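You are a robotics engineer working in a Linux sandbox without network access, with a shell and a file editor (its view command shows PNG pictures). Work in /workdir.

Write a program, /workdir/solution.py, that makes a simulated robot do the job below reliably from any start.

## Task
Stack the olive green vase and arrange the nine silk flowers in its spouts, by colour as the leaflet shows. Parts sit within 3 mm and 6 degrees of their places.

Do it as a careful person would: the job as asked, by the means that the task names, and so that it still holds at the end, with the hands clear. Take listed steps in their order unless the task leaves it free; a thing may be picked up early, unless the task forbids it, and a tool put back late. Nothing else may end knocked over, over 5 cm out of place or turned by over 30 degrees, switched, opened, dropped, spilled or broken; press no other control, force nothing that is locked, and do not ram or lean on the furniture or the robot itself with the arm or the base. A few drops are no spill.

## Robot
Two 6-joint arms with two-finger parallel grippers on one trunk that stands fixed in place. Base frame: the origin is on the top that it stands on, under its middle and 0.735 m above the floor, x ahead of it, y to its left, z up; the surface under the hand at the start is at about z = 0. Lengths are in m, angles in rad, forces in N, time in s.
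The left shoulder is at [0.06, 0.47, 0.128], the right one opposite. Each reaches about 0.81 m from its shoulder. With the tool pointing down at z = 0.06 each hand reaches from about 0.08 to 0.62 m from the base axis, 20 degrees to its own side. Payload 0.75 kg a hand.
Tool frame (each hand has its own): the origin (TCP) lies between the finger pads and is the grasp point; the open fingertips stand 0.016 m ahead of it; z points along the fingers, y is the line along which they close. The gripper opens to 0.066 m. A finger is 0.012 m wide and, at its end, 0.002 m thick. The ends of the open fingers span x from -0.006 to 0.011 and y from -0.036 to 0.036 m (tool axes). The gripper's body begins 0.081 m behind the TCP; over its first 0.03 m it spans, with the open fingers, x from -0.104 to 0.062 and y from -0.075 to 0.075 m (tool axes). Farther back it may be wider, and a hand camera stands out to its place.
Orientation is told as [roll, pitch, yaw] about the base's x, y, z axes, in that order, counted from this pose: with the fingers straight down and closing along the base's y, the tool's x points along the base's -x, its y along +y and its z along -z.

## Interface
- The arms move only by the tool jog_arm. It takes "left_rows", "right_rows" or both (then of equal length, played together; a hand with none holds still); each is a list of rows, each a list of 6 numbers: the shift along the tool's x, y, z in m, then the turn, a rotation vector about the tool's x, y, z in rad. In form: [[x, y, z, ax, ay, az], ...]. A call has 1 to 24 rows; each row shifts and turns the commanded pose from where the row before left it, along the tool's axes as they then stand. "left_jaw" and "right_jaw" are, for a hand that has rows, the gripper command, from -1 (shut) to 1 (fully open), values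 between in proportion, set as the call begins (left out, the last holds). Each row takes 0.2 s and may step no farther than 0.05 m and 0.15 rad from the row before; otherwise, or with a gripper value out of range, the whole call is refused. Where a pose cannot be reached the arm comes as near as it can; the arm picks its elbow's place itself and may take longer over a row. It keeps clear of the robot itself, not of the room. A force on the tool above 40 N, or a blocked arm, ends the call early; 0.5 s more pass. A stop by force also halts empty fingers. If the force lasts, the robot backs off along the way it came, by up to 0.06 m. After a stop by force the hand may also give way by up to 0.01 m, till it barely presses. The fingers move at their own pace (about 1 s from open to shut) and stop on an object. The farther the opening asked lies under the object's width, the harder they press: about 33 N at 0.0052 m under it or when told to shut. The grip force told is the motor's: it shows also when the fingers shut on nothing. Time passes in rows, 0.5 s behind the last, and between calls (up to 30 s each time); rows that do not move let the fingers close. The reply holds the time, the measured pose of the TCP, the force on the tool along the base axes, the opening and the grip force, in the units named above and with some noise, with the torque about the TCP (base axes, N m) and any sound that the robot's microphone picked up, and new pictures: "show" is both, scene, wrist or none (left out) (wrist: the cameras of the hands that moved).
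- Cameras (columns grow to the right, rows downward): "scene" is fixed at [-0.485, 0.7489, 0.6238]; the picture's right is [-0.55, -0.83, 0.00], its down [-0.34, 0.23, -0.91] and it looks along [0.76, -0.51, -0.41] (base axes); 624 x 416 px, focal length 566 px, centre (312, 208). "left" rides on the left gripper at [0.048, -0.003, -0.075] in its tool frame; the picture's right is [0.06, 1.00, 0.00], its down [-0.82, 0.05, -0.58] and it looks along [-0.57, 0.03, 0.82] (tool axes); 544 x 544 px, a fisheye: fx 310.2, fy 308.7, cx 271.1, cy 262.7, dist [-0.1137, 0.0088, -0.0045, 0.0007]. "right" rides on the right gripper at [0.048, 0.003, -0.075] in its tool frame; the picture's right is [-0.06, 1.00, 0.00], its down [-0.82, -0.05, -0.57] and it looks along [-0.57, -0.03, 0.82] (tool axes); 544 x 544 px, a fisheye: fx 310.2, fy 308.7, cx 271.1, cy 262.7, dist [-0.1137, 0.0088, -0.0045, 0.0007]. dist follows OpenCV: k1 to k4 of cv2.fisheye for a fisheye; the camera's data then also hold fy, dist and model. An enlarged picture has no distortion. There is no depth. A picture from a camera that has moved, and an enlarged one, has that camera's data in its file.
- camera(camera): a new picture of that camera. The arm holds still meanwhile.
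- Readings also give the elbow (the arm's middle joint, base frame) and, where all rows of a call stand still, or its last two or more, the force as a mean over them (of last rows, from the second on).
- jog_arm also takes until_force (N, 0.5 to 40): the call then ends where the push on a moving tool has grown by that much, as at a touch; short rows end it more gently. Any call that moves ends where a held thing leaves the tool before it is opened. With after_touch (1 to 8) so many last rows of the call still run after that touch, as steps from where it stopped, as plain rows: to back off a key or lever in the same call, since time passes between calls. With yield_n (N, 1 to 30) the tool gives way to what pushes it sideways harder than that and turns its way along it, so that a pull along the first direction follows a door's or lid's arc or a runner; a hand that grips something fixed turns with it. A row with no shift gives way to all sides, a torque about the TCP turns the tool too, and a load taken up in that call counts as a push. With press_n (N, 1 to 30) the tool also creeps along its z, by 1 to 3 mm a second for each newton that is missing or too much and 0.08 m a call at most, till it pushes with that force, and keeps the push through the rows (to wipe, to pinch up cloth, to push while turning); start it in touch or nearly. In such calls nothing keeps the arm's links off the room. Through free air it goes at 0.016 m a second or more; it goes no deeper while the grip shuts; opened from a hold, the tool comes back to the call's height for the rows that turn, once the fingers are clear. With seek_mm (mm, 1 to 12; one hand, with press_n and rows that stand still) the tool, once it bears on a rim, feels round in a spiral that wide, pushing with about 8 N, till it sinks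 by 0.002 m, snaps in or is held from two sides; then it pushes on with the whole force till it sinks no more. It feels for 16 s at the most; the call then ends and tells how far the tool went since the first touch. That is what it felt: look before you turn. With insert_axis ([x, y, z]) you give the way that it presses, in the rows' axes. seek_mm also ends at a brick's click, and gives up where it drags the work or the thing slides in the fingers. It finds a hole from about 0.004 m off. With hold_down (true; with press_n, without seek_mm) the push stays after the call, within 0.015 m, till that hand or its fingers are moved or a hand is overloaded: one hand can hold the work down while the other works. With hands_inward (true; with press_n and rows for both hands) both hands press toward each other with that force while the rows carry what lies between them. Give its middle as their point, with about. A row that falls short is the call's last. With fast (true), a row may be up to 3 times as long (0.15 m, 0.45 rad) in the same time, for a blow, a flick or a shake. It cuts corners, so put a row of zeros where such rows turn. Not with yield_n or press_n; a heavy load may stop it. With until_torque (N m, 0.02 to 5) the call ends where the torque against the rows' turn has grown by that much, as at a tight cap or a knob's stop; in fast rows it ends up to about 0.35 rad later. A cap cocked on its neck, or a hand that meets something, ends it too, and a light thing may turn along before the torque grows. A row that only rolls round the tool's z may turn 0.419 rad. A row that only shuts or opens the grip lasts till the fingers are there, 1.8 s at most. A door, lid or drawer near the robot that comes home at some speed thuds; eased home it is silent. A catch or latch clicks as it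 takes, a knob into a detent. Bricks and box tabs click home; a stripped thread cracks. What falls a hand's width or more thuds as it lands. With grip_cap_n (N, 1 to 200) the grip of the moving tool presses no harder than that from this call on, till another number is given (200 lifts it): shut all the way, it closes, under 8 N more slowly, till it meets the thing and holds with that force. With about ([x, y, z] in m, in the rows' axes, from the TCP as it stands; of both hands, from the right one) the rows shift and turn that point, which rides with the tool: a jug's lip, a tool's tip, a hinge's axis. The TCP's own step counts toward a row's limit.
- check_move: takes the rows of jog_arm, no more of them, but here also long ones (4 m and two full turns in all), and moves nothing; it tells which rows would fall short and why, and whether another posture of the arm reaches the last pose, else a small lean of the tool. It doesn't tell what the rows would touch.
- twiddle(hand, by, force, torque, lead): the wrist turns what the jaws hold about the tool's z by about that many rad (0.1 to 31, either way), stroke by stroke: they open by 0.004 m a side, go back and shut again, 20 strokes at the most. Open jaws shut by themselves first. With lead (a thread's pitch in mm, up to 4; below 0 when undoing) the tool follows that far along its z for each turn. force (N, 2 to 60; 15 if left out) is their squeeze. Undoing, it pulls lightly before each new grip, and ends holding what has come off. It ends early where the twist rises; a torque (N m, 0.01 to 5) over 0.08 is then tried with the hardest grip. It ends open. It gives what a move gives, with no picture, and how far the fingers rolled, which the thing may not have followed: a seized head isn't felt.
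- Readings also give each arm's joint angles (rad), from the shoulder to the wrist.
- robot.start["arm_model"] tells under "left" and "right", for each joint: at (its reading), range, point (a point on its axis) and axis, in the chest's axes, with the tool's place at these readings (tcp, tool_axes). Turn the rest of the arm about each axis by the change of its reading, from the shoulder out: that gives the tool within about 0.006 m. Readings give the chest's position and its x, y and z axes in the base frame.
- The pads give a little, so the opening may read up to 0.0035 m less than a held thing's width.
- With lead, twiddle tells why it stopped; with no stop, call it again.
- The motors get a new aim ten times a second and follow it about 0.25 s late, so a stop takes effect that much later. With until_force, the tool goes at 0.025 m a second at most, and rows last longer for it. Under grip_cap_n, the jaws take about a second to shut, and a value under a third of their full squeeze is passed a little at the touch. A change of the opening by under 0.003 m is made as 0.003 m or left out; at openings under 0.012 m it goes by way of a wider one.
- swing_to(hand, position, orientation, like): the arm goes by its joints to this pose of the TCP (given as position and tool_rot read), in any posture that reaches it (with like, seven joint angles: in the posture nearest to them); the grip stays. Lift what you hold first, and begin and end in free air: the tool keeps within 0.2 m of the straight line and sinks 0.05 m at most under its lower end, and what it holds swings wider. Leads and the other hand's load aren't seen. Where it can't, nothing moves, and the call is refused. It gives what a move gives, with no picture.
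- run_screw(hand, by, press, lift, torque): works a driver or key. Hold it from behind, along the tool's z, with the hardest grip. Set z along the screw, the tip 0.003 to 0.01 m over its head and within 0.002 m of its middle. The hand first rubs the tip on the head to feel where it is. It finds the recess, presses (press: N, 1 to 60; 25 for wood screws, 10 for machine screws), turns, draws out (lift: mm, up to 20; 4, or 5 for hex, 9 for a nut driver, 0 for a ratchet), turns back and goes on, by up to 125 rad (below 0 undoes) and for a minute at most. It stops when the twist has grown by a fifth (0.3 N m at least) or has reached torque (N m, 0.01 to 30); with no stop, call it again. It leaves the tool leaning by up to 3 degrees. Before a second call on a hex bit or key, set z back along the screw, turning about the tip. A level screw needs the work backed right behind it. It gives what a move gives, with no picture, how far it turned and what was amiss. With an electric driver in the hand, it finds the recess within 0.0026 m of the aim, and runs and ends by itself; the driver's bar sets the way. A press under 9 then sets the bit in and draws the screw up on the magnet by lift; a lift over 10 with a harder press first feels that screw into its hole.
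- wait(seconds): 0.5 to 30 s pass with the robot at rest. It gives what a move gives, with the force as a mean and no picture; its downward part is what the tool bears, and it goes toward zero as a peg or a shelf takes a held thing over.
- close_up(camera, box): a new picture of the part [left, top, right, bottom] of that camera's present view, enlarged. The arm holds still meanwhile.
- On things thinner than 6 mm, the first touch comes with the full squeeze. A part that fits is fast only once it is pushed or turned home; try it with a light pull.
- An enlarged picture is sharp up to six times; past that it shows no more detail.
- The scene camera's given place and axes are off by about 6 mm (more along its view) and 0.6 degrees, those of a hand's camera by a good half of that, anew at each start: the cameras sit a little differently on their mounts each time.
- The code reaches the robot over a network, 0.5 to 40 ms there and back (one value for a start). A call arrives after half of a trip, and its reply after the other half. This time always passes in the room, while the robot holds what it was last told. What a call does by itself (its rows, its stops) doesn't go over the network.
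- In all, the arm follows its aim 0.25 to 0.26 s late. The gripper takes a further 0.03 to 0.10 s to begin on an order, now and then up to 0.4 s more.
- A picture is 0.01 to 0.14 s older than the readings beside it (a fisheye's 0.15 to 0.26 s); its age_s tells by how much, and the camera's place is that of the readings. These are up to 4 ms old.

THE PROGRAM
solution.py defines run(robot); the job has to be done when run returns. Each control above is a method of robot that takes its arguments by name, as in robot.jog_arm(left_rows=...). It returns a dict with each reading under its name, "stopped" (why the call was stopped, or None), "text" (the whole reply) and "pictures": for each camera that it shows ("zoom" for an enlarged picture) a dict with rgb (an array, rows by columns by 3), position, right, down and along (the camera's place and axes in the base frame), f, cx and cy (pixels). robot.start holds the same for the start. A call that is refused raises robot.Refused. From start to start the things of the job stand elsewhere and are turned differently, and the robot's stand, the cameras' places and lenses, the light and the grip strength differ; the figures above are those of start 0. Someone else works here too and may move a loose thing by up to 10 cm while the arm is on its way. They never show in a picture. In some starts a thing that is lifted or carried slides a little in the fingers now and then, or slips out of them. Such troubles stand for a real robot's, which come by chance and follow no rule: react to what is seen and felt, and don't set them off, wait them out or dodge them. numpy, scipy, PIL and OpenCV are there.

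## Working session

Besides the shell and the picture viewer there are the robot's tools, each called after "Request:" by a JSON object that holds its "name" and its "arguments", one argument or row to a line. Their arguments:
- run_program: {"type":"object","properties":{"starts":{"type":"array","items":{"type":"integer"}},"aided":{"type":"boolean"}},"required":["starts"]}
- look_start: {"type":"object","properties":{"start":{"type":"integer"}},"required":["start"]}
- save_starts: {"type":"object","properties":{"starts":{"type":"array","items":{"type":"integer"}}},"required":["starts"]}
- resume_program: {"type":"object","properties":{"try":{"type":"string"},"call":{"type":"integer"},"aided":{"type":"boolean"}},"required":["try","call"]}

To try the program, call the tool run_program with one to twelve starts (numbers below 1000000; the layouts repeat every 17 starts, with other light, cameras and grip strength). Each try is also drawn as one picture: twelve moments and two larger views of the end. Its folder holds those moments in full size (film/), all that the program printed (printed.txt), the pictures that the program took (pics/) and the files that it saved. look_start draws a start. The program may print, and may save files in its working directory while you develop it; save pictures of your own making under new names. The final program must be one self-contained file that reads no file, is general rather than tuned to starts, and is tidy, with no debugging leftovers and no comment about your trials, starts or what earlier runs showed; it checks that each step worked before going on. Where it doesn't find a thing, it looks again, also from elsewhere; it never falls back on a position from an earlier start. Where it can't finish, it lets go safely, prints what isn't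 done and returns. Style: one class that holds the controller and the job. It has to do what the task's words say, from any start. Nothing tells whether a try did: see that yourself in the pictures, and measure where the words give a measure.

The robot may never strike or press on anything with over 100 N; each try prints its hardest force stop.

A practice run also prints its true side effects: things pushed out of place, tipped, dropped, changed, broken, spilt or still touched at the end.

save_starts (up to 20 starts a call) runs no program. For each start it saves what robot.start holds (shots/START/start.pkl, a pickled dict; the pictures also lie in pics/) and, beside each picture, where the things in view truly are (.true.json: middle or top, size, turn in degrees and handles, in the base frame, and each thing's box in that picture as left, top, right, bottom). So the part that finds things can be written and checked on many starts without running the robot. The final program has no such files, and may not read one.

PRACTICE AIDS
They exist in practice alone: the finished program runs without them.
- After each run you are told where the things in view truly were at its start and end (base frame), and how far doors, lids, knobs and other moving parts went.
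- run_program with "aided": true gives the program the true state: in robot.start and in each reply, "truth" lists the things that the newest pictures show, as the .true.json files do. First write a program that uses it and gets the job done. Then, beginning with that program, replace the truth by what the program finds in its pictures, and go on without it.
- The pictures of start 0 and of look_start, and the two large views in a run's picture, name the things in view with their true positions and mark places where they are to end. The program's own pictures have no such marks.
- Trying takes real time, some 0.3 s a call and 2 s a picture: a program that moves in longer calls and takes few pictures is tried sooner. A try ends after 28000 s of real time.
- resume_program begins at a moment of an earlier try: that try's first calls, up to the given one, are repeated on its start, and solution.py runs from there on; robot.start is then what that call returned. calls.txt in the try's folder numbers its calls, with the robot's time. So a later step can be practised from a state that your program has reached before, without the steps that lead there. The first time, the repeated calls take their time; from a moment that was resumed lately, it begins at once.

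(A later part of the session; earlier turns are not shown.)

```bash
cd /workdir && cat src/d_vision.py
```

```text
# ---------------------------------------------------------------- pictures

def lens_of(picture):
    return Record(f=np.array([picture['f'], picture.get('fy', picture['f'])], float),
                  centre=np.array([picture['cx'], picture['cy']], float) - 0.5,
                  dist=picture['dist'] if picture.get('model') == 'fisheye' else None,
                  size=np.array(picture['rgb'].shape[1::-1]))


def camera_of(picture):
    axes = np.stack([picture['right'], picture['down'], picture['along']], axis=1)
    return pose(picture['position'], Rotation.from_matrix(axes).as_matrix())


def bend(lens, angle):
    return angle * np.polyval(np.r_[lens.dist[::-1], 1], angle ** 2)


def project(lens, points):
    """Pixels of points that are given in the camera's frame."""
    points = np.asarray(points, float)
    if lens.dist is None:
        scale = 1 / np.maximum(points[..., 2], 1e-4)
    else:
        radius = length(points[..., :2]) + 1e-12
        scale = bend(lens, np.minimum(np.arctan2(radius, points[..., 2]), 1.5)) / radius
    return lens.centre + lens.f * points[..., :2] * scale[..., None]


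def rays(lens, pixels):
    """Unit directions of pixels in the camera's frame."""
    flat = (np.asarray(pixels, float) - lens.centre) / lens.f
    if lens.dist is not None:
        radius = length(flat) + 1e-12
        table = np.linspace(0, 1.4, 300)
        flat = flat * (np.tan(np.interp(radius, bend(lens, table), table)) / radius)[..., None]
    return unit(np.concatenate([flat, np.ones_like(flat[..., :1])], axis=-1))


def in_picture(lens, pixels, margin=3):
    inside = ((pixels > margin) & (pixels < lens.size - 1 - margin)).all(-1)
    if lens.dist is not None:
        inside &= length(pixels - lens.centre) < 0.94 * lens.f[0] - margin
    return inside


def pick(image, pixels):
    """An image's values at an (n, m, 2) array of pixels."""
    pixels = pixels.astype(np.float32)
    return cv2.remap(image, pixels[..., 0], pixels[..., 1], cv2.INTER_LINEAR,
                     borderMode=cv2.BORDER_REPLICATE)


def view_of(picture):
    """A picture made ready for edge finding: layers of brightness and of greenness."""
    rgb = picture['rgb']
    soft = np.log(cv2.GaussianBlur(rgb.astype(np.float32), (0, 0), 0.8) + 8)
    green = soft @ np.float32([-1.0, 1.35, -0.35])
    bright = np.sqrt(np.exp(soft) @ np.float32([0.35, 0.45, 0.2])) / 5
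    return Record(rgb=rgb, lens=lens_of(picture), camera=camera_of(picture), soft=soft,
                  layers=np.dstack([bright, green]))


def outline(lens, body, frame, screens=()):
    """Points on the edges of a body that the camera can see.

    frame is the body's pose in the camera's frame; screens are (shape, pose) pairs of
    other things that may hide it.
    """
    eye = inverse(frame)[:3, 3]
    a, b = body.points[body.edges[:, 0]], body.points[body.edges[:, 1]]
    sides = body.normals[body.faces]
    front = np.einsum('ijk,ik->ij', sides, unit(eye - a))
    drawn = np.isin(body.kinds, ('mouth', 'hole'))
    contour = (front[:, 0] > 0) != (front[:, 1] > 0)
    crease = (front.min(1) > 0) & ((sides[:, 0] * sides[:, 1]).sum(1) < 0.5)
    index = np.flatnonzero(np.where(drawn, front[:, 1] > 0.3, contour | crease))
    span = length(project(lens, carry(frame, a[index])) - project(lens, carry(frame, b[index])))
    count = np.floor(np.minimum(span, 900) / body.spacing + index * 0.618 % 1).astype(int)
    share = (np.arange(count.sum()) - np.repeat(count.cumsum() - count, count) + 0.5)
    share /= np.repeat(count, count)
    index = np.repeat(index, count)
    points = a[index] + share[:, None] * (b - a)[index]
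    tangent = unit((b - a)[index])
    outward = unit(np.cross(tangent, points - eye))
    lean = np.where(drawn[index, None], sides[index, 0], sides[index].sum(1))
    outward *= np.sign((outward * lean).sum(1))[:, None]
    seen = carry(frame, points)
    keep = (seen[:, 2] > 0.01) & in_picture(lens, project(lens, seen))
    keep &= ~crosses(body, eye, points + 0.25 * MM * unit(sides[index].sum(1)))
    behind = eye + 3 * (points + 0.7 * MM * outward - eye)
    free = contour[index] & ~crosses(body, eye, behind)
    for screen, place in screens:
        into = inverse(place) @ frame
        keep &= ~crosses(screen, carry(into, eye), carry(into, points + 0.25 * MM * outward))
        free &= ~crosses(screen, carry(into, eye), carry(into, behind))
    kinds = body.kinds[index]
    green = (free & np.isin(kinds, ('green', 'smooth', 'stem'))) | (kinds == 'mouth')
    return Record(points=points[keep], tangent=tangent[keep], outward=outward[keep],
                  green=green[keep], edge=index[keep], share=share[keep])


def on_picture(lens, edge, frame):
    """Pixels and outward pixel normals of outline points."""
    pixels = project(lens, carry(frame, edge.points))
    along = unit(project(lens, carry(frame, edge.points + 1e-4 * edge.tangent)) - pixels)
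    away = project(lens, carry(frame, edge.points + 1e-4 * edge.outward)) - pixels
    normal = along[:, ::-1] * [1, -1]
    return pixels, normal * np.sign((normal * away).sum(1))[:, None]


def edge_strength(slope, green):
    """How much outward slopes of the two layers look like edges, from 0 to 1."""
    bright, colour = np.abs(slope[..., 0]), -slope[..., 1]
    falling = np.maximum(colour, 0)
    strength = np.where(green, falling + np.minimum(0.5 * bright, 2 * falling),
                        np.hypot(bright, 0.4 * colour))
    return strength


def find_edges(view, pixels, normal, green, reach):
    """How far out along each normal the picture's edge lies, and how clear it is."""
    steps = np.arange(-int(reach) - 2, int(reach) + 3, dtype=float)
    line = pixels[:, None] + steps[:, None] * normal[:, None]
    side = normal[:, None, ::-1] * [1.5, -1.5]
    profile = sum(pick(view.layers, line + k * side) for k in (-1, 0, 1)) / 3
    strength = edge_strength((profile[:, 2:] - profile[:, :-2]) / 2, green[:, None])
    middle = strength[:, 1:-1]
    peak = (middle >= strength[:, :-2]) & (middle > strength[:, 2:])
    worth = peak * middle / (middle + 0.04) * np.exp(-0.5 * (steps[2:-2] / (0.7 * reach)) ** 2)
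    best = worth.argmax(1)
    left, top, right = (strength[np.arange(len(best)), best + k] for k in range(3))
    fine = 0.5 * (left - right) / np.minimum(left - 2 * top + right, -1e-9)
    clear = (worth.max(1) > 0) * top ** 2 / (top ** 2 + 0.025 ** 2)
    return steps[best + 2] + np.clip(fine, -0.5, 0.5), clear


def best_shift(view, pixels, normal, green, reach, step=2):
    """The shift in pixels at which an outline lies best on the picture's edges, and its score."""
    if not hasattr(view, 'slopes'):
        soft = cv2.GaussianBlur(view.layers, (0, 0), 1.3)
        view.slopes = np.dstack([cv2.Sobel(soft, -1, 1, 0), cv2.Sobel(soft, -1, 0, 1)]) / 8
    grid = np.arange(-(int(reach) // step), int(reach) // step + 1) * step
    shifts = np.stack(np.meshgrid(grid, grid), axis=-1).reshape(-1, 2)
    few = slice(None, None, max(1, len(pixels) // 150))
    slopes = pick(view.slopes, pixels[few, None] + shifts)
    x, y = (normal[few, k, None, None].astype(np.float32) for k in (0, 1))
    across = edge_strength(slopes[..., :2] * x + slopes[..., 2:] * y, green[few, None])
    along = length(slopes[..., :2] * y - slopes[..., 2:] * x)
    score = (across / (across + 2 * along + 0.025)).mean(0)
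    best = (score * (1 - 0.1 * (length(shifts) / max(reach, 1)) ** 2)).argmax()
    return shifts[best], score[best]


def pixel_rates(lens, points, normal, frame):
    """How outline points move along their normals with a twist of the body's frame."""
    base = project(lens, carry(frame, points))
    return np.stack([((project(lens, carry(nudge(frame, step), points)) - base) * normal).sum(1)
                     for step in np.eye(6) * 1e-5], axis=1) / 1e-5


def track(view, body, frame, stiffness, screens=(), search=0, reaches=(9, 6, 4, 3, 2.5)):
    """Fit a body's pose in the camera's frame to the picture.

    stiffness is the inverse covariance of the given pose, as a twist along its own axes. Glossy
    green outlines look a little too slim, which is fitted along with the pose. The result
    tells the pose, the outline's points, which of them were found and what share that is.
    """
    lens, given = view.lens, frame
    prior = block_diag(stiffness, 1.0)
    for stage, reach in enumerate(reaches):
        edge = outline(lens, body, frame, screens)
        if len(edge.points) < 12:
            return Record(frame=given, match=0.0, count=0)
        if search and not stage:
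            pixels, normal = on_picture(lens, edge, frame)
            shift, _ = best_shift(view, pixels, normal, edge.green, search)
            rates = pixel_rates(lens, edge.points, normal, frame)
            frame = nudge(frame, np.linalg.solve(rates.T @ rates / 100 + stiffness,
                                                 rates.T @ (normal @ shift) / 100))
        coarse = max(lens.f[0] * 0.25 * MM / np.median(carry(frame, edge.points)[:, 2]), 1)
        for _ in range(2):
            pixels, normal = on_picture(lens, edge, frame)
            gap, clear = find_edges(view, pixels, normal, edge.green, reach * coarse)
            rates = np.c_[pixel_rates(lens, edge.points, normal, frame), edge.green * coarse]
            drift, step = np.r_[twist_between(given, frame), 0], np.zeros(7)
            scale = 0.3 * reach * coarse
            for _ in range(4):
                weight = clear / (1 + ((gap - rates @ step) / scale) ** 2) ** 2 / (8 * scale ** 2)
                step = np.linalg.solve(rates.T @ (rates * weight[:, None]) + prior,
                                       rates.T @ (weight * gap) - prior @ drift)
            frame = nudge(frame, step[:6])
    found = (np.abs(gap - rates @ step) < 1.5 * coarse) & (clear > 0.25)
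    return Record(frame=frame, match=found.mean(), count=len(found), points=edge.points, found=found)


def tip_match(fit):
    """The share of a fitted stem's tip that was found."""
    tip = fit.found[fit.points[:, 2] < 2.5 * MM] if fit and fit.count else ()
    return np.mean(tip) if len(tip) > 3 else 0.0


def stiffness_of(*spread, pivot=0.0):
    """The stiffness for spreads in mm (three) and in degrees (three) about a point on the z axis."""
    lever = np.eye(6)
    lever[0, 4], lever[1, 3] = pivot, -pivot
    return lever.T @ np.diag(1 / (np.array(spread) * np.repeat([MM, DEG], 3)) ** 2) @ lever


# ---------------------------------------------------------------- first sight of things

MAP_CELL = 2 * MM
MAP_GRID = np.stack(np.meshgrid(np.arange(0.0, 0.66, MAP_CELL), np.arange(-0.54, 0.54, MAP_CELL),
                                indexing='ij'), axis=-1)


def colour_map(view, height):
    """The picture's log colours laid out on a level plane at a height, and where it has any."""
    points = carry(inverse(view.camera), np.dstack([MAP_GRID, np.full(MAP_GRID.shape[:2], height)]))
    pixels = project(view.lens, points)
    steep = unit(carry(view.camera, points) - view.camera[:3, 3])[..., 2] < -0.42
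    return pick(view.soft, pixels), in_picture(view.lens, pixels) & (points[..., 2] > 0.02) & steep


def mean_within(layer, radius):
    """For each cell of a map, the mean over a disc around it."""
    cells = np.arange(-int(radius / MAP_CELL), int(radius / MAP_CELL) + 1) * MAP_CELL
    disc = (np.hypot(*np.meshgrid(cells, cells)) <= radius).astype(np.float32)
    return cv2.filter2D(layer.astype(np.float32), -1, disc / disc.sum())


def ring_of(layer, radius):
    """For each cell of a map, twelve values on a circle around it, in rising order."""
    angle = np.arange(12) * np.pi / 6
    steps = np.round(np.c_[np.cos(angle), np.sin(angle)] * radius / MAP_CELL).astype(int)
    return np.sort([np.roll(layer, step, axis=(0, 1)) for step in steps], axis=0)


def peaks(score, least, apart, most=12):
    """The places of a map's highest points, with their scores."""
    score, found = score.copy(), []
    while len(found) < most and score.max() >= least:
        place = MAP_GRID[np.unravel_index(score.argmax(), score.shape)]
        found.append((place, score.max()))
        score[length(MAP_GRID - place) < apart] = -1
    return found


def flower_heads(view, height):
    """(colour, place) of what looks like a flower's head at a height.

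    A marigold is a disc that is yellower than what lies around it; a daisy is a yellow dot
    in a ring of bright and pale petals.
    """
    colours, seen = colour_map(view, height)
    yellow = mean_within(colours @ np.float32([0.65, 0.35, -1]), 3 * MM)
    bright = mean_within(colours[..., 0], 3 * MM)
    seen = mean_within(seen, 14 * MM) > 0.99
    petals, around = ring_of(yellow, 13 * MM), ring_of(yellow, 31 * MM)
    lit = seen & (ring_of(bright, 13 * MM)[2] > 4.0)
    marigold = lit * (petals[1] > 0.7) * (petals[1] - around[7])
    daisy = lit * (petals[8] < 0.35) * (yellow - petals[10])
    heads = [('white', place) for place, _ in peaks(daisy, 0.45, 35 * MM)]
    for place, _ in peaks(mean_within(marigold, 7 * MM), 0.25, 35 * MM):
        red, green, _ = np.median(colours[length(MAP_GRID - place) < 17 * MM], axis=0)
        if red > green - 0.1:
            heads.append(('orange' if red - green > 0.42 else 'yellow', place))
    return heads


def green_places(view, height, radius):
    """Middles of the green patches of a view, taken to lie at a height."""
    colours, seen = colour_map(view, height)
    red, green, blue = np.moveaxis(colours, -1, 0)
    mask = seen & (0.35 * (green - blue) - red + green > 0.1) & ((green < 4.9) | (green > red))
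    return [place for place, _ in peaks(mean_within(mask, radius), 0.35, 1.4 * radius, 60)]


def hidden(screens, eye, point):
    return any(crosses(screen, carry(inverse(place), eye), carry(inverse(place), [point]))[0]
               for screen, place in screens)


def upright(place, yaw=0.0, height=BOARD_TOP):
    return pose([place[0], place[1], height], turn(UP * yaw))


def yaw_of(frame):
    return np.arctan2(frame[1, 0], frame[0, 0])


def best_fit(view, body, guesses, stiffness, screens=(), reach=20 * MM, keep=2, persist=0):
    """The best fit of a body among guessed poses in the base frame, or None.

    reach is how far the guesses may be off across the line of sight. So many of them are kept and
    fitted, and while no fit is good they are all fitted on from where they got, up to persist times.
    """
    into = inverse(view.camera)
    screens = [(screen, into @ place) for screen, place in screens]
    ranked = []
    for guess in guesses:
        frame = into @ guess
        edge = outline(view.lens, body, frame, screens)
        if len(edge.points) >= 12:
            pixels, normal = on_picture(view.lens, edge, frame)
            search = min(view.lens.f[0] * reach / np.median(carry(frame, edge.points)[:, 2]), 90)
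            step = 2 if search < 50 else 3
            ranked.append((best_shift(view, pixels, normal, edge.green, search, step)[1],
                           frame, search))
    ranked.sort(key=lambda entry: -entry[0])
    fits = [track(view, body, frame, stiffness, screens, search)
            for _, frame, search in ranked[:keep]]
    if not fits:
        return None
    for _ in range(persist):
        if max(fit.match for fit in fits) < 0.78:
            fits += [track(view, body, fit.frame, stiffness, screens, 30, (16, 10, 6, 4, 3, 2.5))
                     for fit in fits[-keep:]]
    fit = max(fits, key=lambda fit: fit.match)
    fit.place = view.camera @ fit.frame
    return fit


def find_tip(view, frame, pivot, screens):
    """The fit of a held stem, and how far along itself it had to be slid for its tip to show."""
    stiffness, fits = stiffness_of(0.7, 1.5, 1.2, 1.5, 0.8, 3, pivot=pivot), []
    for slide in sorted(np.arange(-15, 22, 3) * MM, key=abs):
        fits.append(best_fit(view, STEM, [lifted(frame, slide)], stiffness, screens, reach=2.5 * MM))
        if tip_match(fits[-1]) > (0.75 if slide else 0.55):
            return fits[-1], slide
    return fits[0], 0.0
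```

```bash
cd /workdir && cat src/e_ctrl.py src/f_see.py
```

```text
# ---------------------------------------------------------------- the controller and the job

# How far each joint's true angle may lie from its reading.
OFFSET_SPREAD = np.array([1.0, 0.7, 0.7, 3.0, 1.0, 3.0]) * DEG
# How far the hand moves with each joint, roughly, for each radian.
JOINT_REACH = np.array([0.5, 0.5, 0.4, 0.25, 0.25, 0.2])
FULL_OPENING = 66 * MM
TOOL_DOWN = np.diag([-1.0, 1.0, -1.0])
HOPELESS = -100.0
# Shifts of the aim for one try after another at setting a thing in.
ASIDES = np.array([(0, 0), (0, 0), (1, 0), (-1, 0), (0, 1), (0, -1), (2, 0), (-2, 0)]) * 1.2 * MM


def top_worth(options):
    """The worth of the best of (worth, choice) pairs."""
    return max((worth for worth, _ in options), default=HOPELESS)


class Florist:
    """Stacks the vase and arranges the flowers, steering by the hands' cameras."""

    class Setback(Exception):
        """A step did not work out and has to be tried anew."""

    def __init__(self, robot):
        self.robot = robot
        self.dice = np.random.default_rng(0)
        self.arms = [self.new_arm(robot.start, name) for name in ('left', 'right')]
        self.read(robot.start)
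        for arm in self.arms:
            arm.command = arm.angles.copy()
            arm.aim = tool_at(arm.chain, arm.angles)
            arm.mount = inverse(arm.aim) @ camera_of(robot.start['pictures'][arm.name])
        self.base = self.tier = self.neck = None
        self.flowers, self.holders, self.slots = [], [], []

    @staticmethod
    def new_arm(start, name):
        return Record(name=name, chain=chain_of(start, name), offset=np.zeros(6), load=None,
                      lens=lens_of(start['pictures'][name]), side=1 if name == 'left' else -1,
                      heading=np.zeros(6), bias=np.zeros(6), way_out=None)

    # ------------------------------------------------------------ readings and motion

    def read(self, reply):
        """Take in a reply; the finer reading of the tool's pose sharpens the joint angles."""
        self.stopped = reply.get('stopped')
        for arm in self.arms:
            angles = np.array(reply[arm.name + '_joint angles'])[arm.chain.real]
            told = Rotation.from_euler('xyz', reply[arm.name + '_tool_rot']).as_matrix() @ TOOL_DOWN
            tool = tool_at(arm.chain, angles)
            miss = np.r_[reply[arm.name + '_position'] - tool[:3, 3],
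                         turn_vector(told @ tool[:3, :3].T), np.zeros(6)]
            rates = np.vstack([jacobian(arm.chain, angles, tool[:3, 3]), np.eye(6)])
            weight = np.repeat([1 / 0.1, 1 / 0.5, 1 / 0.8], [3, 3, 6])
            arm.angles = angles + np.linalg.lstsq(rates * weight[:, None], miss * weight)[0]
            arm.opening = reply[arm.name + '_opening']
            arm.force = np.array(reply[arm.name + '_wrist_force'])

    @staticmethod
    def posture(arm):
        """The true joint angles, as well as they are known."""
        return arm.angles + arm.offset

    def tool(self, arm):
        return tool_at(arm.chain, self.posture(arm))

    def send(self, arm, commands, opening=None, **options):
        """Play joint commands as rows; a stop raises a setback."""
        rows, aim = [], arm.aim
        for start, end in zip([arm.command, *commands], commands):
            whole = twist_between(aim, tool_at(arm.chain, end))
            count = int(max(length(whole[:3]) / 0.042, length(whole[3:]) / 0.13)) + 1
            for target in tool_at(arm.chain, np.linspace(start, end, count + 1)[1:]):
                rows.append(twist_between(aim, target).tolist())
                aim = target
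        if opening is not None:
            options[arm.name + '_jaw'] = float(np.clip(2 * opening / FULL_OPENING - 1, -1, 1))
        size = -(-len(rows) // -(-len(rows) // 24))
        for first in range(0, len(rows), size):
            self.read(self.robot.jog_arm(**{arm.name + '_rows': rows[first:first + size]}, **options))
            if self.stopped:
                arm.command, arm.heading = arm.angles.copy(), np.zeros(6)
                arm.aim = tool_at(arm.chain, arm.angles)
                raise self.Setback(f'the {arm.name} arm was stopped: {self.stopped}')
        arm.command, arm.aim = np.array(commands[-1]), aim

    @staticmethod
    def lead(arm, angles, heading):
        """How far the commands must run ahead of joints that turn this way.

        It makes up for friction and sag, which at the shoulder grow with the arm's lever.
        """
        links = link_frames(arm.chain, angles)
        middle = (carry(links[1], arm.chain.points[2]) + carry(links[2], arm.chain.points[4])
                  + (links[5] @ arm.chain.tool)[:3, 3]) / 3
        lever = length((middle - arm.chain.points[1])[:2])
        friction = np.array([2.2, 6.5 + 28 * lever, 6, 1.8, 3, 1.8])
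        return (friction * heading + np.array([0, 9.6 - 46 * lever, -2, 0, 0, 0])) * 1e-3 + arm.bias

    def follow(self, arm, postures, learn=0.6, **options):
        """Move through postures, and learn from the miss at the end what the lead lacks."""
        path = np.vstack([arm.angles, np.array(postures) - arm.offset])
        mark, commands = path[0], []
        for here, there in zip(path, path[1:]):
            moved = np.abs(there - mark) > 1e-3
            ahead = np.where(moved, there, path[-1]) - mark
            heading = np.where(np.abs(ahead) > 1e-3, np.sign(ahead), arm.heading)
            if not commands and (heading != arm.heading)[:3].any():
                commands.append(here + self.lead(arm, here, heading))
            mark, arm.heading = np.where(moved, there, mark), heading
            commands.append(there + self.lead(arm, there, heading))
        self.send(arm, commands + commands[-1:], **options)
        arm.bias += learn * np.clip(path[-1] - arm.angles, -0.02, 0.02)

    def glide(self, arm, target, step=12 * MM, point=(0, 0, 0), within=None, **options):
        """Move the tool along a straight line, steering back to it after each step.

        With within, go on till a point of the tool is that near its aim.
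        """
        start = self.tool(arm)
        whole = twist_between(start, target)
        count = int(max(length(whole[:3]) / step, length(whole[3:]) / (6 * step))) + 1
        for k in range(1, count + (4 if within else 1)):
            goal = solve_arm(arm.chain, nudge(start, whole * min(k / count, 1)))
            if goal is None or np.abs(goal - self.posture(arm)).max() > 0.5:
                raise self.Setback(f'the {arm.name} arm cannot reach its aim')
            self.follow(arm, [goal], **options)
            if k >= count and within and length(carry(self.tool(arm), point) - carry(target, point)) < within:
                break

    def set_jaws(self, arm, opening, rows):
        self.send(arm, [arm.command] * rows, opening)

    def slacken(self, arm):
        """Take the push off a hand without moving it."""
        arm.heading = np.zeros(6)
        self.send(arm, [arm.angles + self.lead(arm, arm.angles, arm.heading)])

    # ------------------------------------------------------------ keeping clear

    def things(self):
        return [thing for thing in (self.base, self.tier, self.neck, *self.flowers) if thing]

    def arm_beads(self, arm, postures, opening, load=None):
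        """Centres and radii of balls that cover an arm and its load, for a stack of postures."""
        links = link_frames(arm.chain, postures)
        hand = hand_beads(opening)
        if load:
            hand = np.vstack([hand, balls_at(load.frame, load.part)])
        shoulder, elbow, wrist = arm.chain.points[[1, 2, 4]] / MM
        groups = [(links[:, 5] @ arm.chain.tool, hand), (links[:, 2], beads(elbow, wrist, 38, 8)),
                  (links[:, 1], beads(shoulder, elbow, 50, 6))]
        centres = [balls[:, :3] @ frames[:, :3, :3].transpose(0, 2, 1) + frames[:, None, :3, 3]
                   for frames, balls in groups]
        return np.concatenate(centres, axis=1), np.hstack([balls[:, 3] for _, balls in groups])

    def obstacles(self, arm, ignore=(), other_arm=True):
        held = [other.load.thing for other in self.arms if other.load]
        balls = [STAND] + [balls_at(thing.frame, thing.part) for thing in self.things() + self.holders
                           if not any(thing is other for other in (*ignore, *held))]
        for other in self.arms:
            if other is not arm and other_arm:
                centres, radii = self.arm_beads(other, [self.posture(other)], other.opening, other.load)
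                balls.append(np.c_[centres[0], radii + 15 * MM])
        return np.vstack(balls)

    def clearance(self, arm, postures, obstacles, opening, load=None):
        """The least gap in each posture to obstacles, the table and what stands behind the kit."""
        centres, radii = self.arm_beads(arm, postures, opening, load)
        gaps = []
        for balls in centres:
            apart = (balls ** 2).sum(1)[:, None] + (obstacles[:, :3] ** 2).sum(1)
            apart = np.sqrt(np.maximum(apart - 2 * balls @ obstacles[:, :3].T, 0))
            gaps.append((apart - obstacles[:, 3] - radii[:, None]).min())
        gaps = np.minimum(gaps, (centres[..., 2] - radii).min(1) - BOARD_TOP)
        if self.holders:
            ahead = turn(UP * self.board_yaw())[:, 0]
            edge = max(holder.frame[:3, 3] @ ahead for holder in self.holders) + 0.10
            free = np.maximum(edge - centres @ ahead, centres[..., 2] - 0.28) - radii
            gaps = np.minimum(gaps, free.min(1))
        return gaps

    def board_yaw(self):
        """The turn of the board, told by the square holders on it."""
        return np.angle(sum(np.exp(4j * yaw_of(holder.frame)) for holder in self.holders)) / 4

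    @staticmethod
    def ease(arm, postures):
        """How far postures keep from the joints' limits, a straight elbow and a straight wrist."""
        postures = np.atleast_2d(postures)
        low, high = arm.chain.limits.T
        return np.minimum(np.minimum(postures - low, high - postures).min(1) - 0.1,
                          np.minimum(postures[:, 4] - 0.3, postures[:, 2] - 0.55)).min()

    @staticmethod
    def spread_out(corners, step):
        """Postures along straight stretches in joint space, about a step of the hand apart."""
        return np.vstack([np.linspace(a, b, int(length((b - a) * JOINT_REACH) / step) + 2)[1:]
                          for a, b in zip(corners, corners[1:])])

    def raised(self, arm, posture, extra):
        """A posture, others with the hand lifted or drawn back, and extra ones strewn among those."""
        tool = tool_at(arm.chain, posture)
        home = unit((arm.chain.points[1] - tool[:3, 3]) * [1, 1, 0])
        tools = [shifted(tool, UP * lift + home * back - tool[:3, 2] * out) for lift, back, out in
                 ((0.07, 0, 0), (0.14, 0, 0), (0.02, 0, 0.07), (0.1, 0, 0.06), (0.21, 0.05, 0))]
        strewn = self.dice.normal(size=(extra, 6)) * np.repeat([0.04, 0.25], 3)
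        tools += [nudge(tools[k % 5], twist) for k, twist in enumerate(strewn)]
        found = [solve_arm(arm.chain, tool) for tool in tools]
        return [posture] + [other for other in found if other is not None
                            and self.ease(arm, other) > -0.12 and np.abs(other - posture).max() < 1.6]

    def route(self, arm, goal, opening, effort):
        """The corners of a short way to a posture that keeps clear of everything, or None.

        With more effort it tries more corners and then does with narrower margins.
        """
        start, obstacles = self.posture(arm), self.obstacles(arm)
        ends = self.clearance(arm, [start, goal], obstacles, opening, arm.load)
        extra, share = ((0, 1.0), (100, 1.0), (150, 0.6), (200, 0.25))[effort]
        checked = {}

        def free(a, b):
            key = (a.tobytes(), b.tobytes())
            if key not in checked:
                postures = self.spread_out([a, b], 12 * MM)
                places = tool_at(arm.chain, postures)[:, :3, 3]
                needed = np.full(len(postures), 25 * MM)
                for end, gap in zip((start, goal), ends):
                    away = length(places - tool_at(arm.chain, end)[:3, 3])
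                    needed = np.minimum(needed, min(gap, 15 * MM) - 2 * MM + 0.12 * away)
                gaps = self.clearance(arm, postures, obstacles, opening, arm.load)
                checked[key] = (gaps >= np.minimum(needed, needed * share)).all()
            return checked[key]

        high = solve_arm(arm.chain, pose([0.22, arm.side * 0.24, 0.35], axes_along(
            [0.4, -0.5 * arm.side, -0.75], -UP)))
        firsts = [first for first in self.raised(arm, start, extra) if free(start, first)]
        lasts = [last for last in self.raised(arm, goal, extra) if free(last, goal)]
        ways = [[start, first, *middle, last, goal]
                for first in firsts for last in lasts for middle in ([], [high])]
        ways = [[a for a, b in zip(way, way[1:] + [None]) if a is not b] for way in ways]
        ways.sort(key=lambda way: length(np.diff(way, axis=0) * JOINT_REACH).sum())
        ways = ways[::len(ways) // 150 + 1]
        return next((way for way in ways if all(free(a, b) for a, b in zip(way, way[1:]))), None)

    def travel(self, arm, *targets, opening=None):
        """Go to the first of some tool poses to which there is a clear way; gives its index."""
        goals = [solve_arm(arm.chain, target) for target in targets]
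        found = ((index, self.route(arm, goal, max(arm.opening, opening or 0), effort))
                 for effort in range(4) for index, goal in enumerate(goals) if goal is not None)
        index, way = next((entry for entry in found if entry[1]), (None, None))
        if not way:
            raise self.Setback(f'the {arm.name} arm finds no clear way')
        postures = self.spread_out(way, 2 * MM)
        share = np.linspace(0, 1, len(postures) // 14 + 4)[1:]
        share = 0.45 * share + 0.55 * share ** 2 * (3 - 2 * share)
        arm.bias, arm.way_out = arm.bias / 2, None
        self.follow(arm, postures[np.round(share * (len(postures) - 1)).astype(int)], opening=opening)
        if np.abs(self.posture(arm) - way[-1]).max() > 0.12:
            raise self.Setback(f'the {arm.name} arm did not arrive')
        return index

    @staticmethod
    def rest_pose(arm):
        return pose([0.24, arm.side * 0.33, 0.3], axes_along([0.3, -0.25 * arm.side, -1], -UP))

    def strayed(self, arm):
        return length(self.tool(arm)[:3, 3] - self.rest_pose(arm)[:3, 3])

    def make_room(self, arm=None):
        """Send every arm but this one to its place of rest."""
        for other in self.arms:
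            if other is not arm and self.strayed(other) > 30 * MM:
                self.travel(other, self.rest_pose(other))

    # ------------------------------------------------------------ looking

    def camera(self, arm):
        return self.tool(arm) @ arm.mount

    def look(self, arm, points=None, margin=16):
        """A picture from a hand, enlarged around points of the base frame if any are given."""
        if points is None:
            picture = self.robot.camera(camera=arm.name)['pictures'][arm.name]
        else:
            seen = carry(inverse(self.camera(arm)), points)
            pixels = project(arm.lens, seen[unit(seen)[:, 2] > min(0.62, unit(seen)[:, 2].max() - 0.1)])
            low = np.clip(pixels.min(0) - margin, 8, arm.lens.size - 108)
            high = np.clip(pixels.max(0) + margin, low + 100, arm.lens.size - 8)
            box = [int(value) for value in (*low, *high)]
            picture = self.robot.close_up(camera=arm.name, box=box)['pictures']['zoom']
        view = view_of(picture)
        view.camera, view.arm, view.angles = self.camera(arm), arm, arm.angles.copy()
        view.opening = arm.opening
        return view

    def screens(self, view, ignore=()):
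        """What may hide things in a view, as (shape, pose in the base frame) pairs."""
        held = [arm.load.thing for arm in self.arms if arm.load]
        found = [(thing.part.shape, thing.frame) for thing in self.things()
                 if not any(thing is other for other in (*ignore, *held))]
        if view.arm:
            tool, load = view.camera @ inverse(view.arm.mount), view.arm.load
            found.append((fingers(view.opening, whole=True), tool))
            if load and not any(load.thing is other for other in ignore):
                found.append((load.part.shape, tool @ load.frame))
        return found

    def viewpoint(self, arm, target, swing, dip, distance):
        """The tool pose that shows a point between and ahead of the fingers.

        The line of sight is swung from the shoulder's direction and dips by these degrees.
        """
        level = turn(UP * swing * DEG) @ unit((target - arm.chain.points[1]) * [1, 1, 0])
        sight = level * np.cos(dip * DEG) - UP * np.sin(dip * DEG)
        axes = axes_along(sight, -UP) @ turn([0, 0.3, 0])
        return pose(target - sight * distance - axes @ arm.mount[:3, 3], axes)

    def go_and_see(self, arm, target, swing, dip, distance):
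        """Bring a hand's camera to a viewpoint above the kit; False if it cannot get there."""
        tool = self.viewpoint(arm, np.asarray(target, float), swing, dip, distance)
        posture = solve_arm(arm.chain, tool)
        if posture is None or self.ease(arm, posture) < 0 or tool[2, 3] < 0.18:
            return False
        self.make_room(arm)
        if self.clearance(arm, [posture], self.obstacles(arm), FULL_OPENING, arm.load)[0] < 20 * MM:
            return False
        try:
            self.travel(arm, tool)
        except self.Setback:
            return False
        return True

    def fit_camera(self, arm):
        """Find where the camera sits on its hand from the sight of the fingertips."""
        tips = carry(self.tool(arm), [[x, y, 0.016] for x in (0.016, -0.02) for y in (-0.05, 0.05)])
        view = self.look(arm, tips)
        guesses = [shifted(inverse(arm.mount), UP * depth * MM) for depth in (-8, -4, 0, 4, 8)]
        fit = max((track(view, fingers(arm.opening), guess, stiffness_of(5, 5, 5, 0.1, 0.1, 0.1),
                         search=45, reaches=(14, 9, 6, 4, 3, 2.5)) for guess in guesses),
                  key=lambda fit: fit.match)
        if fit.match > getattr(arm, 'mount_match', 0):
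            arm.mount, arm.mount_match = inverse(fit.frame), fit.match

    def find_part(self, view, part, slack=1.0):
        """Search a view for a part of the vase standing on the board; its pose or None."""
        size = np.abs(part.shape.points[:, :2]).max()
        height, screens = BOARD_TOP + part.middle, self.screens(view)
        places = [place for place in green_places(view, height, 0.7 * size)
                  if all(length(place - thing.frame[:2, 3]) > thing.part.width + part.width
                         for thing in self.things())
                  and not hidden(screens, view.camera[:3, 3], np.r_[place, height])]
        yaws = np.arange(0, 90, 15) * DEG
        tilt = 1 + 2 * slack
        stiffness = stiffness_of(25, 25, 3 + 9 * slack, tilt, tilt, 10)
        fit = best_fit(view, part.standing,
                       [upright(place, yaw) for place in places[:8] for yaw in yaws],
                       stiffness, screens, reach=25 * MM, keep=4)
        if not fit or fit.match < 0.55:
            return None
        view = self.look(view.arm, carry(fit.place, part.standing.points), margin=20)
        fit = best_fit(view, part.standing, self.turned(fit.place, (0, -8, 8)), stiffness,
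                       self.screens(view), reach=8 * MM, persist=2)
        if fit and fit.match > 0.68 and fit.count > 60:
            return upright(fit.place[:3, 3], yaw_of(fit.place))

    def sweep(self):
        """Look over the work area from ever more viewpoints, giving a view from each."""
        rounds = [((0.29, 0.12, 0, 72), (0.33, 0.25, -30, 66)),
                  ((0.22, 0.2, 10, 62), (0.38, 0.22, 15, 62), (0.2, 0.1, -20, 80)),
                  ((0.3, 0.1, -45, 58), (0.3, 0.1, 45, 58), (0.42, 0.0, 0, 62), (0.3, 0.38, -20, 75))]
        for viewpoints in rounds:
            for arm in sorted(self.arms, key=lambda arm: -self.strayed(arm)):
                for x, y, swing, dip in viewpoints:
                    if self.go_and_see(arm, [x, arm.side * y, 0.05], -arm.side * swing, dip, 0.33):
                        yield self.look(arm)

    def calibrate(self):
        """Find the base, view it from many postures, and fit the joints' offsets to that."""
        for arm in self.arms:
            self.fit_camera(arm)
        found = (self.find_part(view, BASE) for view in self.sweep())
        frame = next((frame for frame in found if frame is not None), None)
        if frame is None:
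            raise self.Setback('the vase base was not found')
        self.base = self.new_thing(BASE, frame)
        sightings = []
        for arm in sorted(self.arms, key=lambda arm: -self.strayed(arm)):
            for swing, dip in ((0, 62), (-50, 42), (-15, 36), (25, 38), (55, 52)):
                middle = carry(self.base.frame, UP * BASE.middle)
                if not self.go_and_see(arm, middle, arm.side * swing, dip, 0.265):
                    continue
                if arm.mount_match < 0.9:
                    self.fit_camera(arm)
                view = self.look(arm, carry(self.base.frame, BASE.shape.points), margin=28)
                fit = best_fit(view, BASE.shape, self.turned(self.base.frame, (0, -6, 6)),
                               stiffness_of(15, 15, 12, 3, 3, 5), self.screens(view, [self.base]),
                               reach=35 * MM, keep=3, persist=4)
                if fit and fit.match > 0.72:
                    sightings.append((arm, view.angles, fit.frame))
                    self.fit_offsets(sightings)
        if min(sum(seen[0] is arm for seen in sightings) for arm in self.arms) < 2:
            raise self.Setback('the vase base was not seen well enough')

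    @staticmethod
    def turned(frame, degrees):
        return [spun(frame, angle) for angle in degrees]

    def fit_offsets(self, sightings):
        """Fit the joints' offsets and the base's place to all sightings of the base."""
        def misses(values):
            base = upright(values[12:14], values[15], values[14])
            out = [values[:12] / np.tile(OFFSET_SPREAD, 2), [(values[14] - BOARD_TOP) / MM]]
            for arm, angles, frame in sightings:
                offset = values[:6] if arm is self.arms[0] else values[6:12]
                out.append(twist_between(tool_at(arm.chain, angles + offset),
                                         base @ inverse(arm.mount @ frame))
                           / np.repeat([1.5 * MM, 0.5 * DEG], 3))
            return np.hstack(out)

        start = np.r_[self.arms[0].offset, self.arms[1].offset, self.base.frame[:3, 3],
                      yaw_of(self.base.frame)]
        values = least_squares(misses, start, loss='soft_l1', f_scale=2, x_scale=0.01, ftol=1e-4).x
        self.arms[0].offset, self.arms[1].offset = values[:6], values[6:12]
        self.base.frame = upright(values[12:14], values[15])

    def new_thing(self, part, frame, colour=None):
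        """A thing found as it is laid out; once it is set into the vase it has a slot."""
        holder = part.holder and Record(part=part.holder, frame=frame)
        self.holders += [holder] if holder else []
        return Record(part=part, frame=frame, colour=colour, holder=holder, slot=None, quality=0.0)

    @staticmethod
    def relocate(thing, frame):
        thing.frame = frame
        if thing.holder:
            thing.holder.frame = frame

    def note_flowers(self, view):
        """Add the flowers in a view whose heads stand on stems in holders, or place them better."""
        for colour, place in flower_heads(view, BOARD_TOP + HEAD_HEIGHT):
            steepness = unit(view.camera[:3, 3] - np.r_[place, BOARD_TOP + HEAD_HEIGHT])[2]
            known = [thing for thing in self.things() if length(thing.frame[:2, 3] - place) < 35 * MM]
            if steepness < 0.54 or any(thing.slot or thing.colour != colour for thing in known):
                continue
            fit = best_fit(view, FLOWER.standing, [upright(place, yaw * DEG) for yaw in range(0, 90, 10)],
                           stiffness_of(6, 6, 1.5, 0.4, 0.4, 8), self.screens(view, known),
                           reach=9 * MM, keep=3)
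            if not fit or fit.match < 0.72 or fit.count < 19:
                continue
            frame = upright(fit.place[:3, 3], yaw_of(fit.place))
            if not known:
                known = [self.new_thing(FLOWER, frame, colour)]
                self.flowers += known
            quality = fit.match ** 2 * fit.count * steepness
            if quality > known[0].quality:
                known[0].quality = quality
                self.relocate(known[0], frame)

    def survey(self):
        """Find the tier, the neck and the nine flowers."""
        for view in self.sweep():
            self.note_flowers(view)
            for name, part in (('tier', TIER), ('neck', NECK)):
                frame = None if getattr(self, name) else self.find_part(view, part, slack=0)
                if frame is not None:
                    setattr(self, name, self.new_thing(part, frame))
            if self.tier and self.neck and len(self.flowers) >= 9:
                return
```

```bash
cd /workdir && cat src/g_plan.py src/h_job.py
```

```text
    # ------------------------------------------------------------ planning

    def make_slots(self):
        """The places to fill, in the base's frame and in the leaflet's steps.

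        The base's marigolds go by the diagonals as seen from the robot: yellow far left and
        near right, orange far right and near left.
        """
        tier = lifted(BASE_SOCKET, -TIER.depth)
        neck = lifted(tier @ TIER_SOCKET, -NECK.depth)
        places = [(2, BASE_SOCKET, TIER, None), (3, tier @ TIER_SOCKET, NECK, None),
                  (4, neck @ NECK_MOUTH, FLOWER, 'orange')]
        places += [(5, tier @ mouth, FLOWER, 'white') for mouth in TIER_MOUTHS]
        for mouth in BASE_MOUTHS:
            ahead, left, _ = self.base.frame[:3, :3] @ mouth[:3, 3]
            places.append((6, mouth, FLOWER, 'yellow' if ahead * left > 0 else 'orange'))
        slots = []
        for step, mouth, part, colour in places:
            sag = turn([0, STEM_SAG * (mouth[2, 2] < 0.99), 0])
            rest = lifted(mouth, -part.depth / 2) @ lifted(pose(axes=sag), -part.depth / 2)
            slots.append(Record(step=step, seat=lifted(mouth, -part.depth), rest=rest, part=part,
                                colour=colour, thing=None))
        return slots

    def settle(self, frame):
        """Take the base to stand at a pose, and with it all that sits in it."""
        self.base.frame = frame
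        for slot in self.slots:
            if slot.thing:
                slot.thing.frame = frame @ slot.rest

    def worth(self, arm, tools, obstacles, opening):
        """How good a row of tool poses is, by the room around the arm and the ease of its joints."""
        postures = [solve_arm(arm.chain, tool) for tool in tools]
        if any(posture is None for posture in postures) or np.ptp(postures, axis=0).max() > 1:
            return -np.inf
        ease = self.ease(arm, postures)
        gap = self.clearance(arm, postures, obstacles, opening).min() if ease > 0 else 0
        if gap < 2 * MM:
            return -np.inf
        twist = np.abs(np.array(postures)[:, [3, 5]]).max(0).sum()
        stretch = max(1.25 - postures[0][2], 0)
        return np.log(min(gap, 22 * MM) / (22 * MM)) + 2.5 * min(ease, 0.4) - 0.12 * twist - 1.5 * stretch

    def spins(self, arm, part, frame, grasp, obstacles):
        """The turns about a part's axis at which it can be taken from a pose or set there.

        Gives (worth, degrees) pairs, the best first.
        """
        within = carry(inverse(frame), obstacles[:, :3])
        obstacles = obstacles[(length(within[:, :2]) > 8 * MM) | (within[:, 2] > 60 * MM)]
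        options = []
        for spin in part.spins:
            tool = spun(frame, spin) @ grasp
            tools = [tool, lifted(tool, -part.approach),
                     shifted(tool, frame[:3, 2] * (part.lift + 15 * MM))]
            options.append((self.worth(arm, tools, obstacles, part.opening), spin))
        return sorted((option for option in options if option[0] > -np.inf), reverse=True)

    def loose(self):
        return [thing for thing in self.things() if thing is not self.base and not thing.slot]

    def spins_to_take(self, arm, thing, grasp, later=False):
        """Turns for a thing, now or later, when the other loose things are gone."""
        obstacles = self.obstacles(arm, self.loose() if later else [thing], False)
        return self.spins(arm, thing.part, thing.frame, grasp, obstacles)

    def spins_to_set(self, arm, slot, grasp, thing=None):
        """Turns for a slot, now for a thing or else later, when it is the last of its step."""
        balls = [balls_at(self.base.frame @ other.rest, other.part) for other in self.slots
                 if not thing and other is not slot and other.step <= slot.step and not other.thing]
        balls.append(self.obstacles(arm, [thing] if thing else self.loose(), False))
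        return self.spins(arm, slot.part, self.base.frame @ slot.seat, grasp, np.vstack(balls))

    def share_out(self, part, colour):
        """For each arm, the open slots and the loose things of a kind that it is to deal with."""
        slots = [slot for slot in self.slots
                 if not slot.thing and slot.part is part and slot.colour == colour]
        things = [thing for thing in self.loose() if thing.part is part and thing.colour == colour]
        ways = [(arm, grasp) for arm in self.arms for grasp in part.grasps]
        takes = [[top_worth(self.spins_to_take(arm, thing, grasp, later=True)) for arm, grasp in ways]
                 for thing in things]
        sets = [[top_worth(self.spins_to_set(arm, slot, grasp)) for arm, grasp in ways] for slot in slots]
        worths = np.array(sets)[:, None] + np.reshape(takes, (-1, len(ways)))
        pairs = [(ways[worths[i, j].argmax()][0], slots[i], things[j])
                 for i, j in zip(*linear_sum_assignment(-worths.max(2)))]
        return [(arm, [slot for who, slot, _ in pairs if who is arm],
                 [thing for who, _, thing in pairs if who is arm]) for arm in self.arms]

    def choose(self, step):
        """The easiest next move of a step: slot, thing, arm and grasp, or None."""
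        choices = []
        kinds = {slot.colour: slot.part for slot in self.slots if slot.step == step and not slot.thing}
        for colour, part in kinds.items():
            for arm, slots, things in self.share_out(part, colour):
                slots = [slot for slot in slots if slot.step == step]
                for grasp in part.grasps if slots else ():
                    worths = [top_worth(self.spins_to_take(arm, thing, grasp)) for thing in things]
                    thing = things[int(np.argmax(worths))]
                    choices += [(max(worths) + top_worth(self.spins_to_set(arm, slot, grasp, thing)),
                                 slot, thing, arm, grasp) for slot in slots]
        choice = max(choices, key=lambda choice: choice[0], default=[HOPELESS])
        return choice[1:] if choice[0] > HOPELESS / 2 else None

    # ------------------------------------------------------------ taking a thing

    def locate(self, arm, thing, slack):
        """Look at a thing where it stands or lies and put its pose right; slack is in mm."""
        body = thing.part.standing if thing.holder else thing.part.shape
        view = self.look(arm, carry(thing.frame, body.points[body.points[:, 2] < 0.1]),
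                         margin=12 + 5 * slack)
        turns = (0, -8, 8) if slack > 3 else (0,)
        fit = best_fit(view, body, self.turned(thing.frame, turns),
                       stiffness_of(slack, slack, slack, 1, 1, 5, pivot=thing.part.middle),
                       self.screens(view, [thing]), reach=3 * slack * MM, persist=slack // 3)
        if not fit or fit.match < 0.6:
            raise self.Setback(f'the {thing.part.name} is not where it was')
        self.relocate(thing, fit.place)

    def grasp(self, arm, thing, grasp):
        """Bring the fingers around a thing and shut them."""
        part = thing.part

        def aim(spin, back=0.0):
            return lifted(spun(thing.frame, spin) @ grasp, -back)

        self.make_room(arm)
        spins = [spin for _, spin in self.spins_to_take(arm, thing, grasp)[:4]]
        spin = spins[self.travel(arm, *(aim(spin, part.approach) for spin in spins),
                                 opening=part.opening)]
        self.locate(arm, thing, 6)
        self.glide(arm, aim(spin, part.approach - 10 * MM), point=PAD)
        arm.way_out = aim(spin, part.approach)
        self.locate(arm, thing, 2)
        for _ in range(3):
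            self.glide(arm, aim(spin), point=PAD, within=1.3 * MM)
            self.locate(arm, thing, 2)
            if length(carry(self.tool(arm), PAD) - carry(aim(spin), PAD)) < 1.8 * MM:
                break
        held = inverse(self.tool(arm)) @ spun(thing.frame, spin)
        self.set_jaws(arm, 0.0, rows=4)
        if not self.grips(arm, part):
            raise self.Setback(f'the fingers missed the {part.name}')
        arm.load = Record(thing=thing, part=part, frame=held, given=held, error=np.zeros(3),
                          pivot=carry(grasp, PAD)[2])

    def take(self, arm, thing, grasp):
        """Grasp a thing and lift it clear of its holder."""
        self.grasp(arm, thing, grasp)
        arm.way_out = shifted(self.tool(arm), thing.frame[:3, 2] * thing.part.lift)
        self.glide(arm, arm.way_out, 8 * MM, within=3 * MM)
        self.fit_load(self.look(arm, self.load_points(arm)))

    @staticmethod
    def grips(arm, part):
        return 0.35 * part.thickness < arm.opening < part.thickness + 8 * MM

    def load_points(self, arm):
        points = arm.load.part.shape.points
        return carry(self.tool(arm) @ arm.load.frame, points[points[:, 2] < 0.095])

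    def fit_load(self, view):
        """Put right how the load sits in the fingers, from a view that shows its foot."""
        load, tool = view.arm.load, view.camera @ inverse(view.arm.mount)
        if not self.grips(view.arm, load.part):
            raise self.Setback(f'the {load.part.name} has slipped from the fingers')
        screens = self.screens(view, [load.thing])
        if load.part is FLOWER:
            fit, slide = find_tip(view, tool @ load.given, load.pivot, screens)
            if slide:
                load.given, load.error = inverse(tool) @ fit.place, np.zeros(3)
        else:
            guesses = [lifted(tool @ load.frame, slide * MM) for slide in (0, -4, 4, -8, -12)]
            fit = best_fit(view, load.part.shape, guesses,
                           stiffness_of(1.5, 1.5, 3, 1.5, 3, 3, pivot=load.pivot), screens,
                           reach=6 * MM, keep=5, persist=1)
        if not fit or fit.match < 0.55:
            raise self.Setback(f'the {load.part.name} has shifted in the fingers')
        load.frame = inverse(tool) @ fit.place

    # ------------------------------------------------------------ setting it in

    def stack(self, without=None):
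        """The shape of the vase as far as it is stacked, and the things that make it up."""
        stacked = [slot for slot in self.slots
                   if slot.thing and slot.thing is not without and slot.part is not FLOWER]
        body = shape(BASE.pieces + sum((placed(slot.seat, slot.part.pieces) for slot in stacked), []))
        return body, [self.base] + [slot.thing for slot in stacked]

    def sight_vase(self, arm, slot, slack, points):
        """Look at a slot and some more points, and put the vase's pose right; gives the view."""
        body, members = self.stack(without=slot.thing)
        mouth = carry(slot.seat, UP * slot.part.depth)
        near = body.points[length(body.points - mouth) < slot.part.around + 6 * slack * MM]
        view = self.look(arm, np.vstack([carry(self.base.frame, near), points]))
        fit = best_fit(view, body, [self.base.frame],
                       stiffness_of(slack, slack, slack, slack / 4, slack / 4, slack / 2, pivot=mouth[2]),
                       self.screens(view, members), reach=3 * slack * MM, persist=slack // 2)
        if not fit or fit.match < 0.6:
            raise self.Setback('the vase is not where it was')
        self.settle(fit.place)
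        return view

    def foot(self, arm):
        """Where the load's foot is in the frame of its seat."""
        load = arm.load
        return carry(inverse(self.base.frame @ load.seat) @ self.tool(arm) @ load.frame, load.error)

    def aim_foot(self, arm, point):
        """The tool pose that has the load in line with its seat and its foot at a point."""
        load = arm.load
        return self.base.frame @ load.seat @ pose(point - load.error) @ inverse(load.frame)

    def hover(self, arm, slot, aside):
        """Steer the load's foot to a point just over the mouth of its slot."""
        part, point = slot.part, np.r_[aside, slot.part.depth + 5 * MM]
        for _ in range(4):
            self.glide(arm, self.aim_foot(arm, point), point=arm.load.frame[:3, 3], within=0.8 * part.play)
            self.sight_vase(arm, slot, 2, self.load_points(arm))
            if length(self.foot(arm)[:2] - aside) < part.play:
                break

    def lower(self, arm, aside):
        """Lower the load along its slot till it is held up, which gives True, or well past its seat.

        In the mouth it pushes on a little longer, and gives way to what guides it.
        """
        axis, foot = (self.base.frame @ arm.load.seat)[:3, 2], self.foot(arm)
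        goal, friction = np.r_[aside, foot[2]], np.inf
        while foot[2] > -7 * MM:
            before, bias = foot, arm.bias.copy()
            entering = foot[2] > arm.load.part.depth - 10 * MM
            goal[2] -= 4.5 * MM if foot[2] > 7 * MM else 3 * MM
            self.glide(arm, self.aim_foot(arm, goal), step=30 * MM, learn=0.3)
            foot, friction = self.foot(arm), min(friction, arm.force @ axis)
            behind, push = foot[2] - goal[2], arm.force @ axis - friction
            if behind > 2.5 * MM:
                arm.bias = bias
                goal[:2] += 0.7 * entering * (foot - goal)[:2]
            strain = max(push / (9 if entering else 5.5), behind / ((10 if entering else 7) * MM))
            if strain > (1 if before[2] - foot[2] < 1.5 * MM else 1.7):
                return True
        return False

    def set_in(self, arm, slot):
        """Bring the load over its slot, thread it in and push it home.

        A picture tells least about the distance along the line of sight. The height at which the
        foot meets the rim tells that; a stem that meets nothing has passed beside its spout.
        """
        part, load = slot.part, arm.load
        above = UP * (part.depth + 28 * MM)
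        seats = [spun(slot.seat, spin) for _, spin in
                 self.spins_to_set(arm, slot, inverse(load.frame), load.thing)[:4]]
        load.seat = seats[self.travel(arm, *(self.base.frame @ seat @ pose(above) @ inverse(load.frame)
                                             for seat in seats))]
        leap = -10 * MM
        for aside in ASIDES:
            self.fit_load(self.sight_vase(arm, slot, 6, self.load_points(arm)))
            arm.way_out = self.aim_foot(arm, above)
            self.hover(arm, slot, aside)
            held_up, foot = self.lower(arm, aside), self.foot(arm)
            if not self.grips(arm, part):
                raise self.Setback(f'the {part.name} has slipped from the fingers')
            if held_up and foot[2] < 0.45 * part.depth:
                return
            self.glide(arm, self.aim_foot(arm, above + foot * [1, 1, 0]))
            sight_line = unit(-carry(inverse(load.frame), arm.mount[:3, 3]))
            if held_up:
                beyond = np.clip((part.depth - 1.5 * MM - foot[2]) / sight_line[2], -6 * MM, 6 * MM)
            else:
                beyond, leap = leap, -leap - np.sign(leap) * 10 * MM
            load.error = load.error + beyond * sight_line
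        raise self.Setback(f'the {part.name} does not go in')

    def release(self, arm, slot):
        """Let go of the load in its slot and draw back."""
        part, thing = slot.part, arm.load.thing
        self.slacken(arm)
        self.set_jaws(arm, part.opening, rows=3)
        arm.load, slot.thing, thing.slot, thing.holder = None, thing, slot, None
        self.settle(self.base.frame)
        arm.way_out = lifted(self.tool(arm), -part.approach)
        self.glide(arm, arm.way_out, 16 * MM)

    def check(self, arm, slot):
        """How a thing that was let go sits in its slot: its pose in the frame of its seat."""
        part, thing = slot.part, slot.thing
        view = self.sight_vase(arm, slot, 4, carry(thing.frame, part.shape.points))
        fit = best_fit(view, part.shape, [lifted(thing.frame, up * MM) for up in (0, 4, 8)],
                       stiffness_of(1, 1, 3, 3, 3, 3, pivot=part.depth / 2),
                       self.screens(view, [thing]), reach=5 * MM, keep=3)
        if not fit or fit.match < 0.5:
            raise self.Setback(f'the {part.name} is not in its place')
        return inverse(self.base.frame @ slot.seat) @ fit.place

    def fill(self, step):
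        """Fill one more slot of a step."""
        slot, thing, arm, grasp = self.choose(step)
        self.take(arm, thing, grasp)
        self.set_in(arm, slot)
        self.release(arm, slot)
        self.check(arm, slot)
        self.settle(upright(self.base.frame[:2, 3], yaw_of(self.base.frame)))
```

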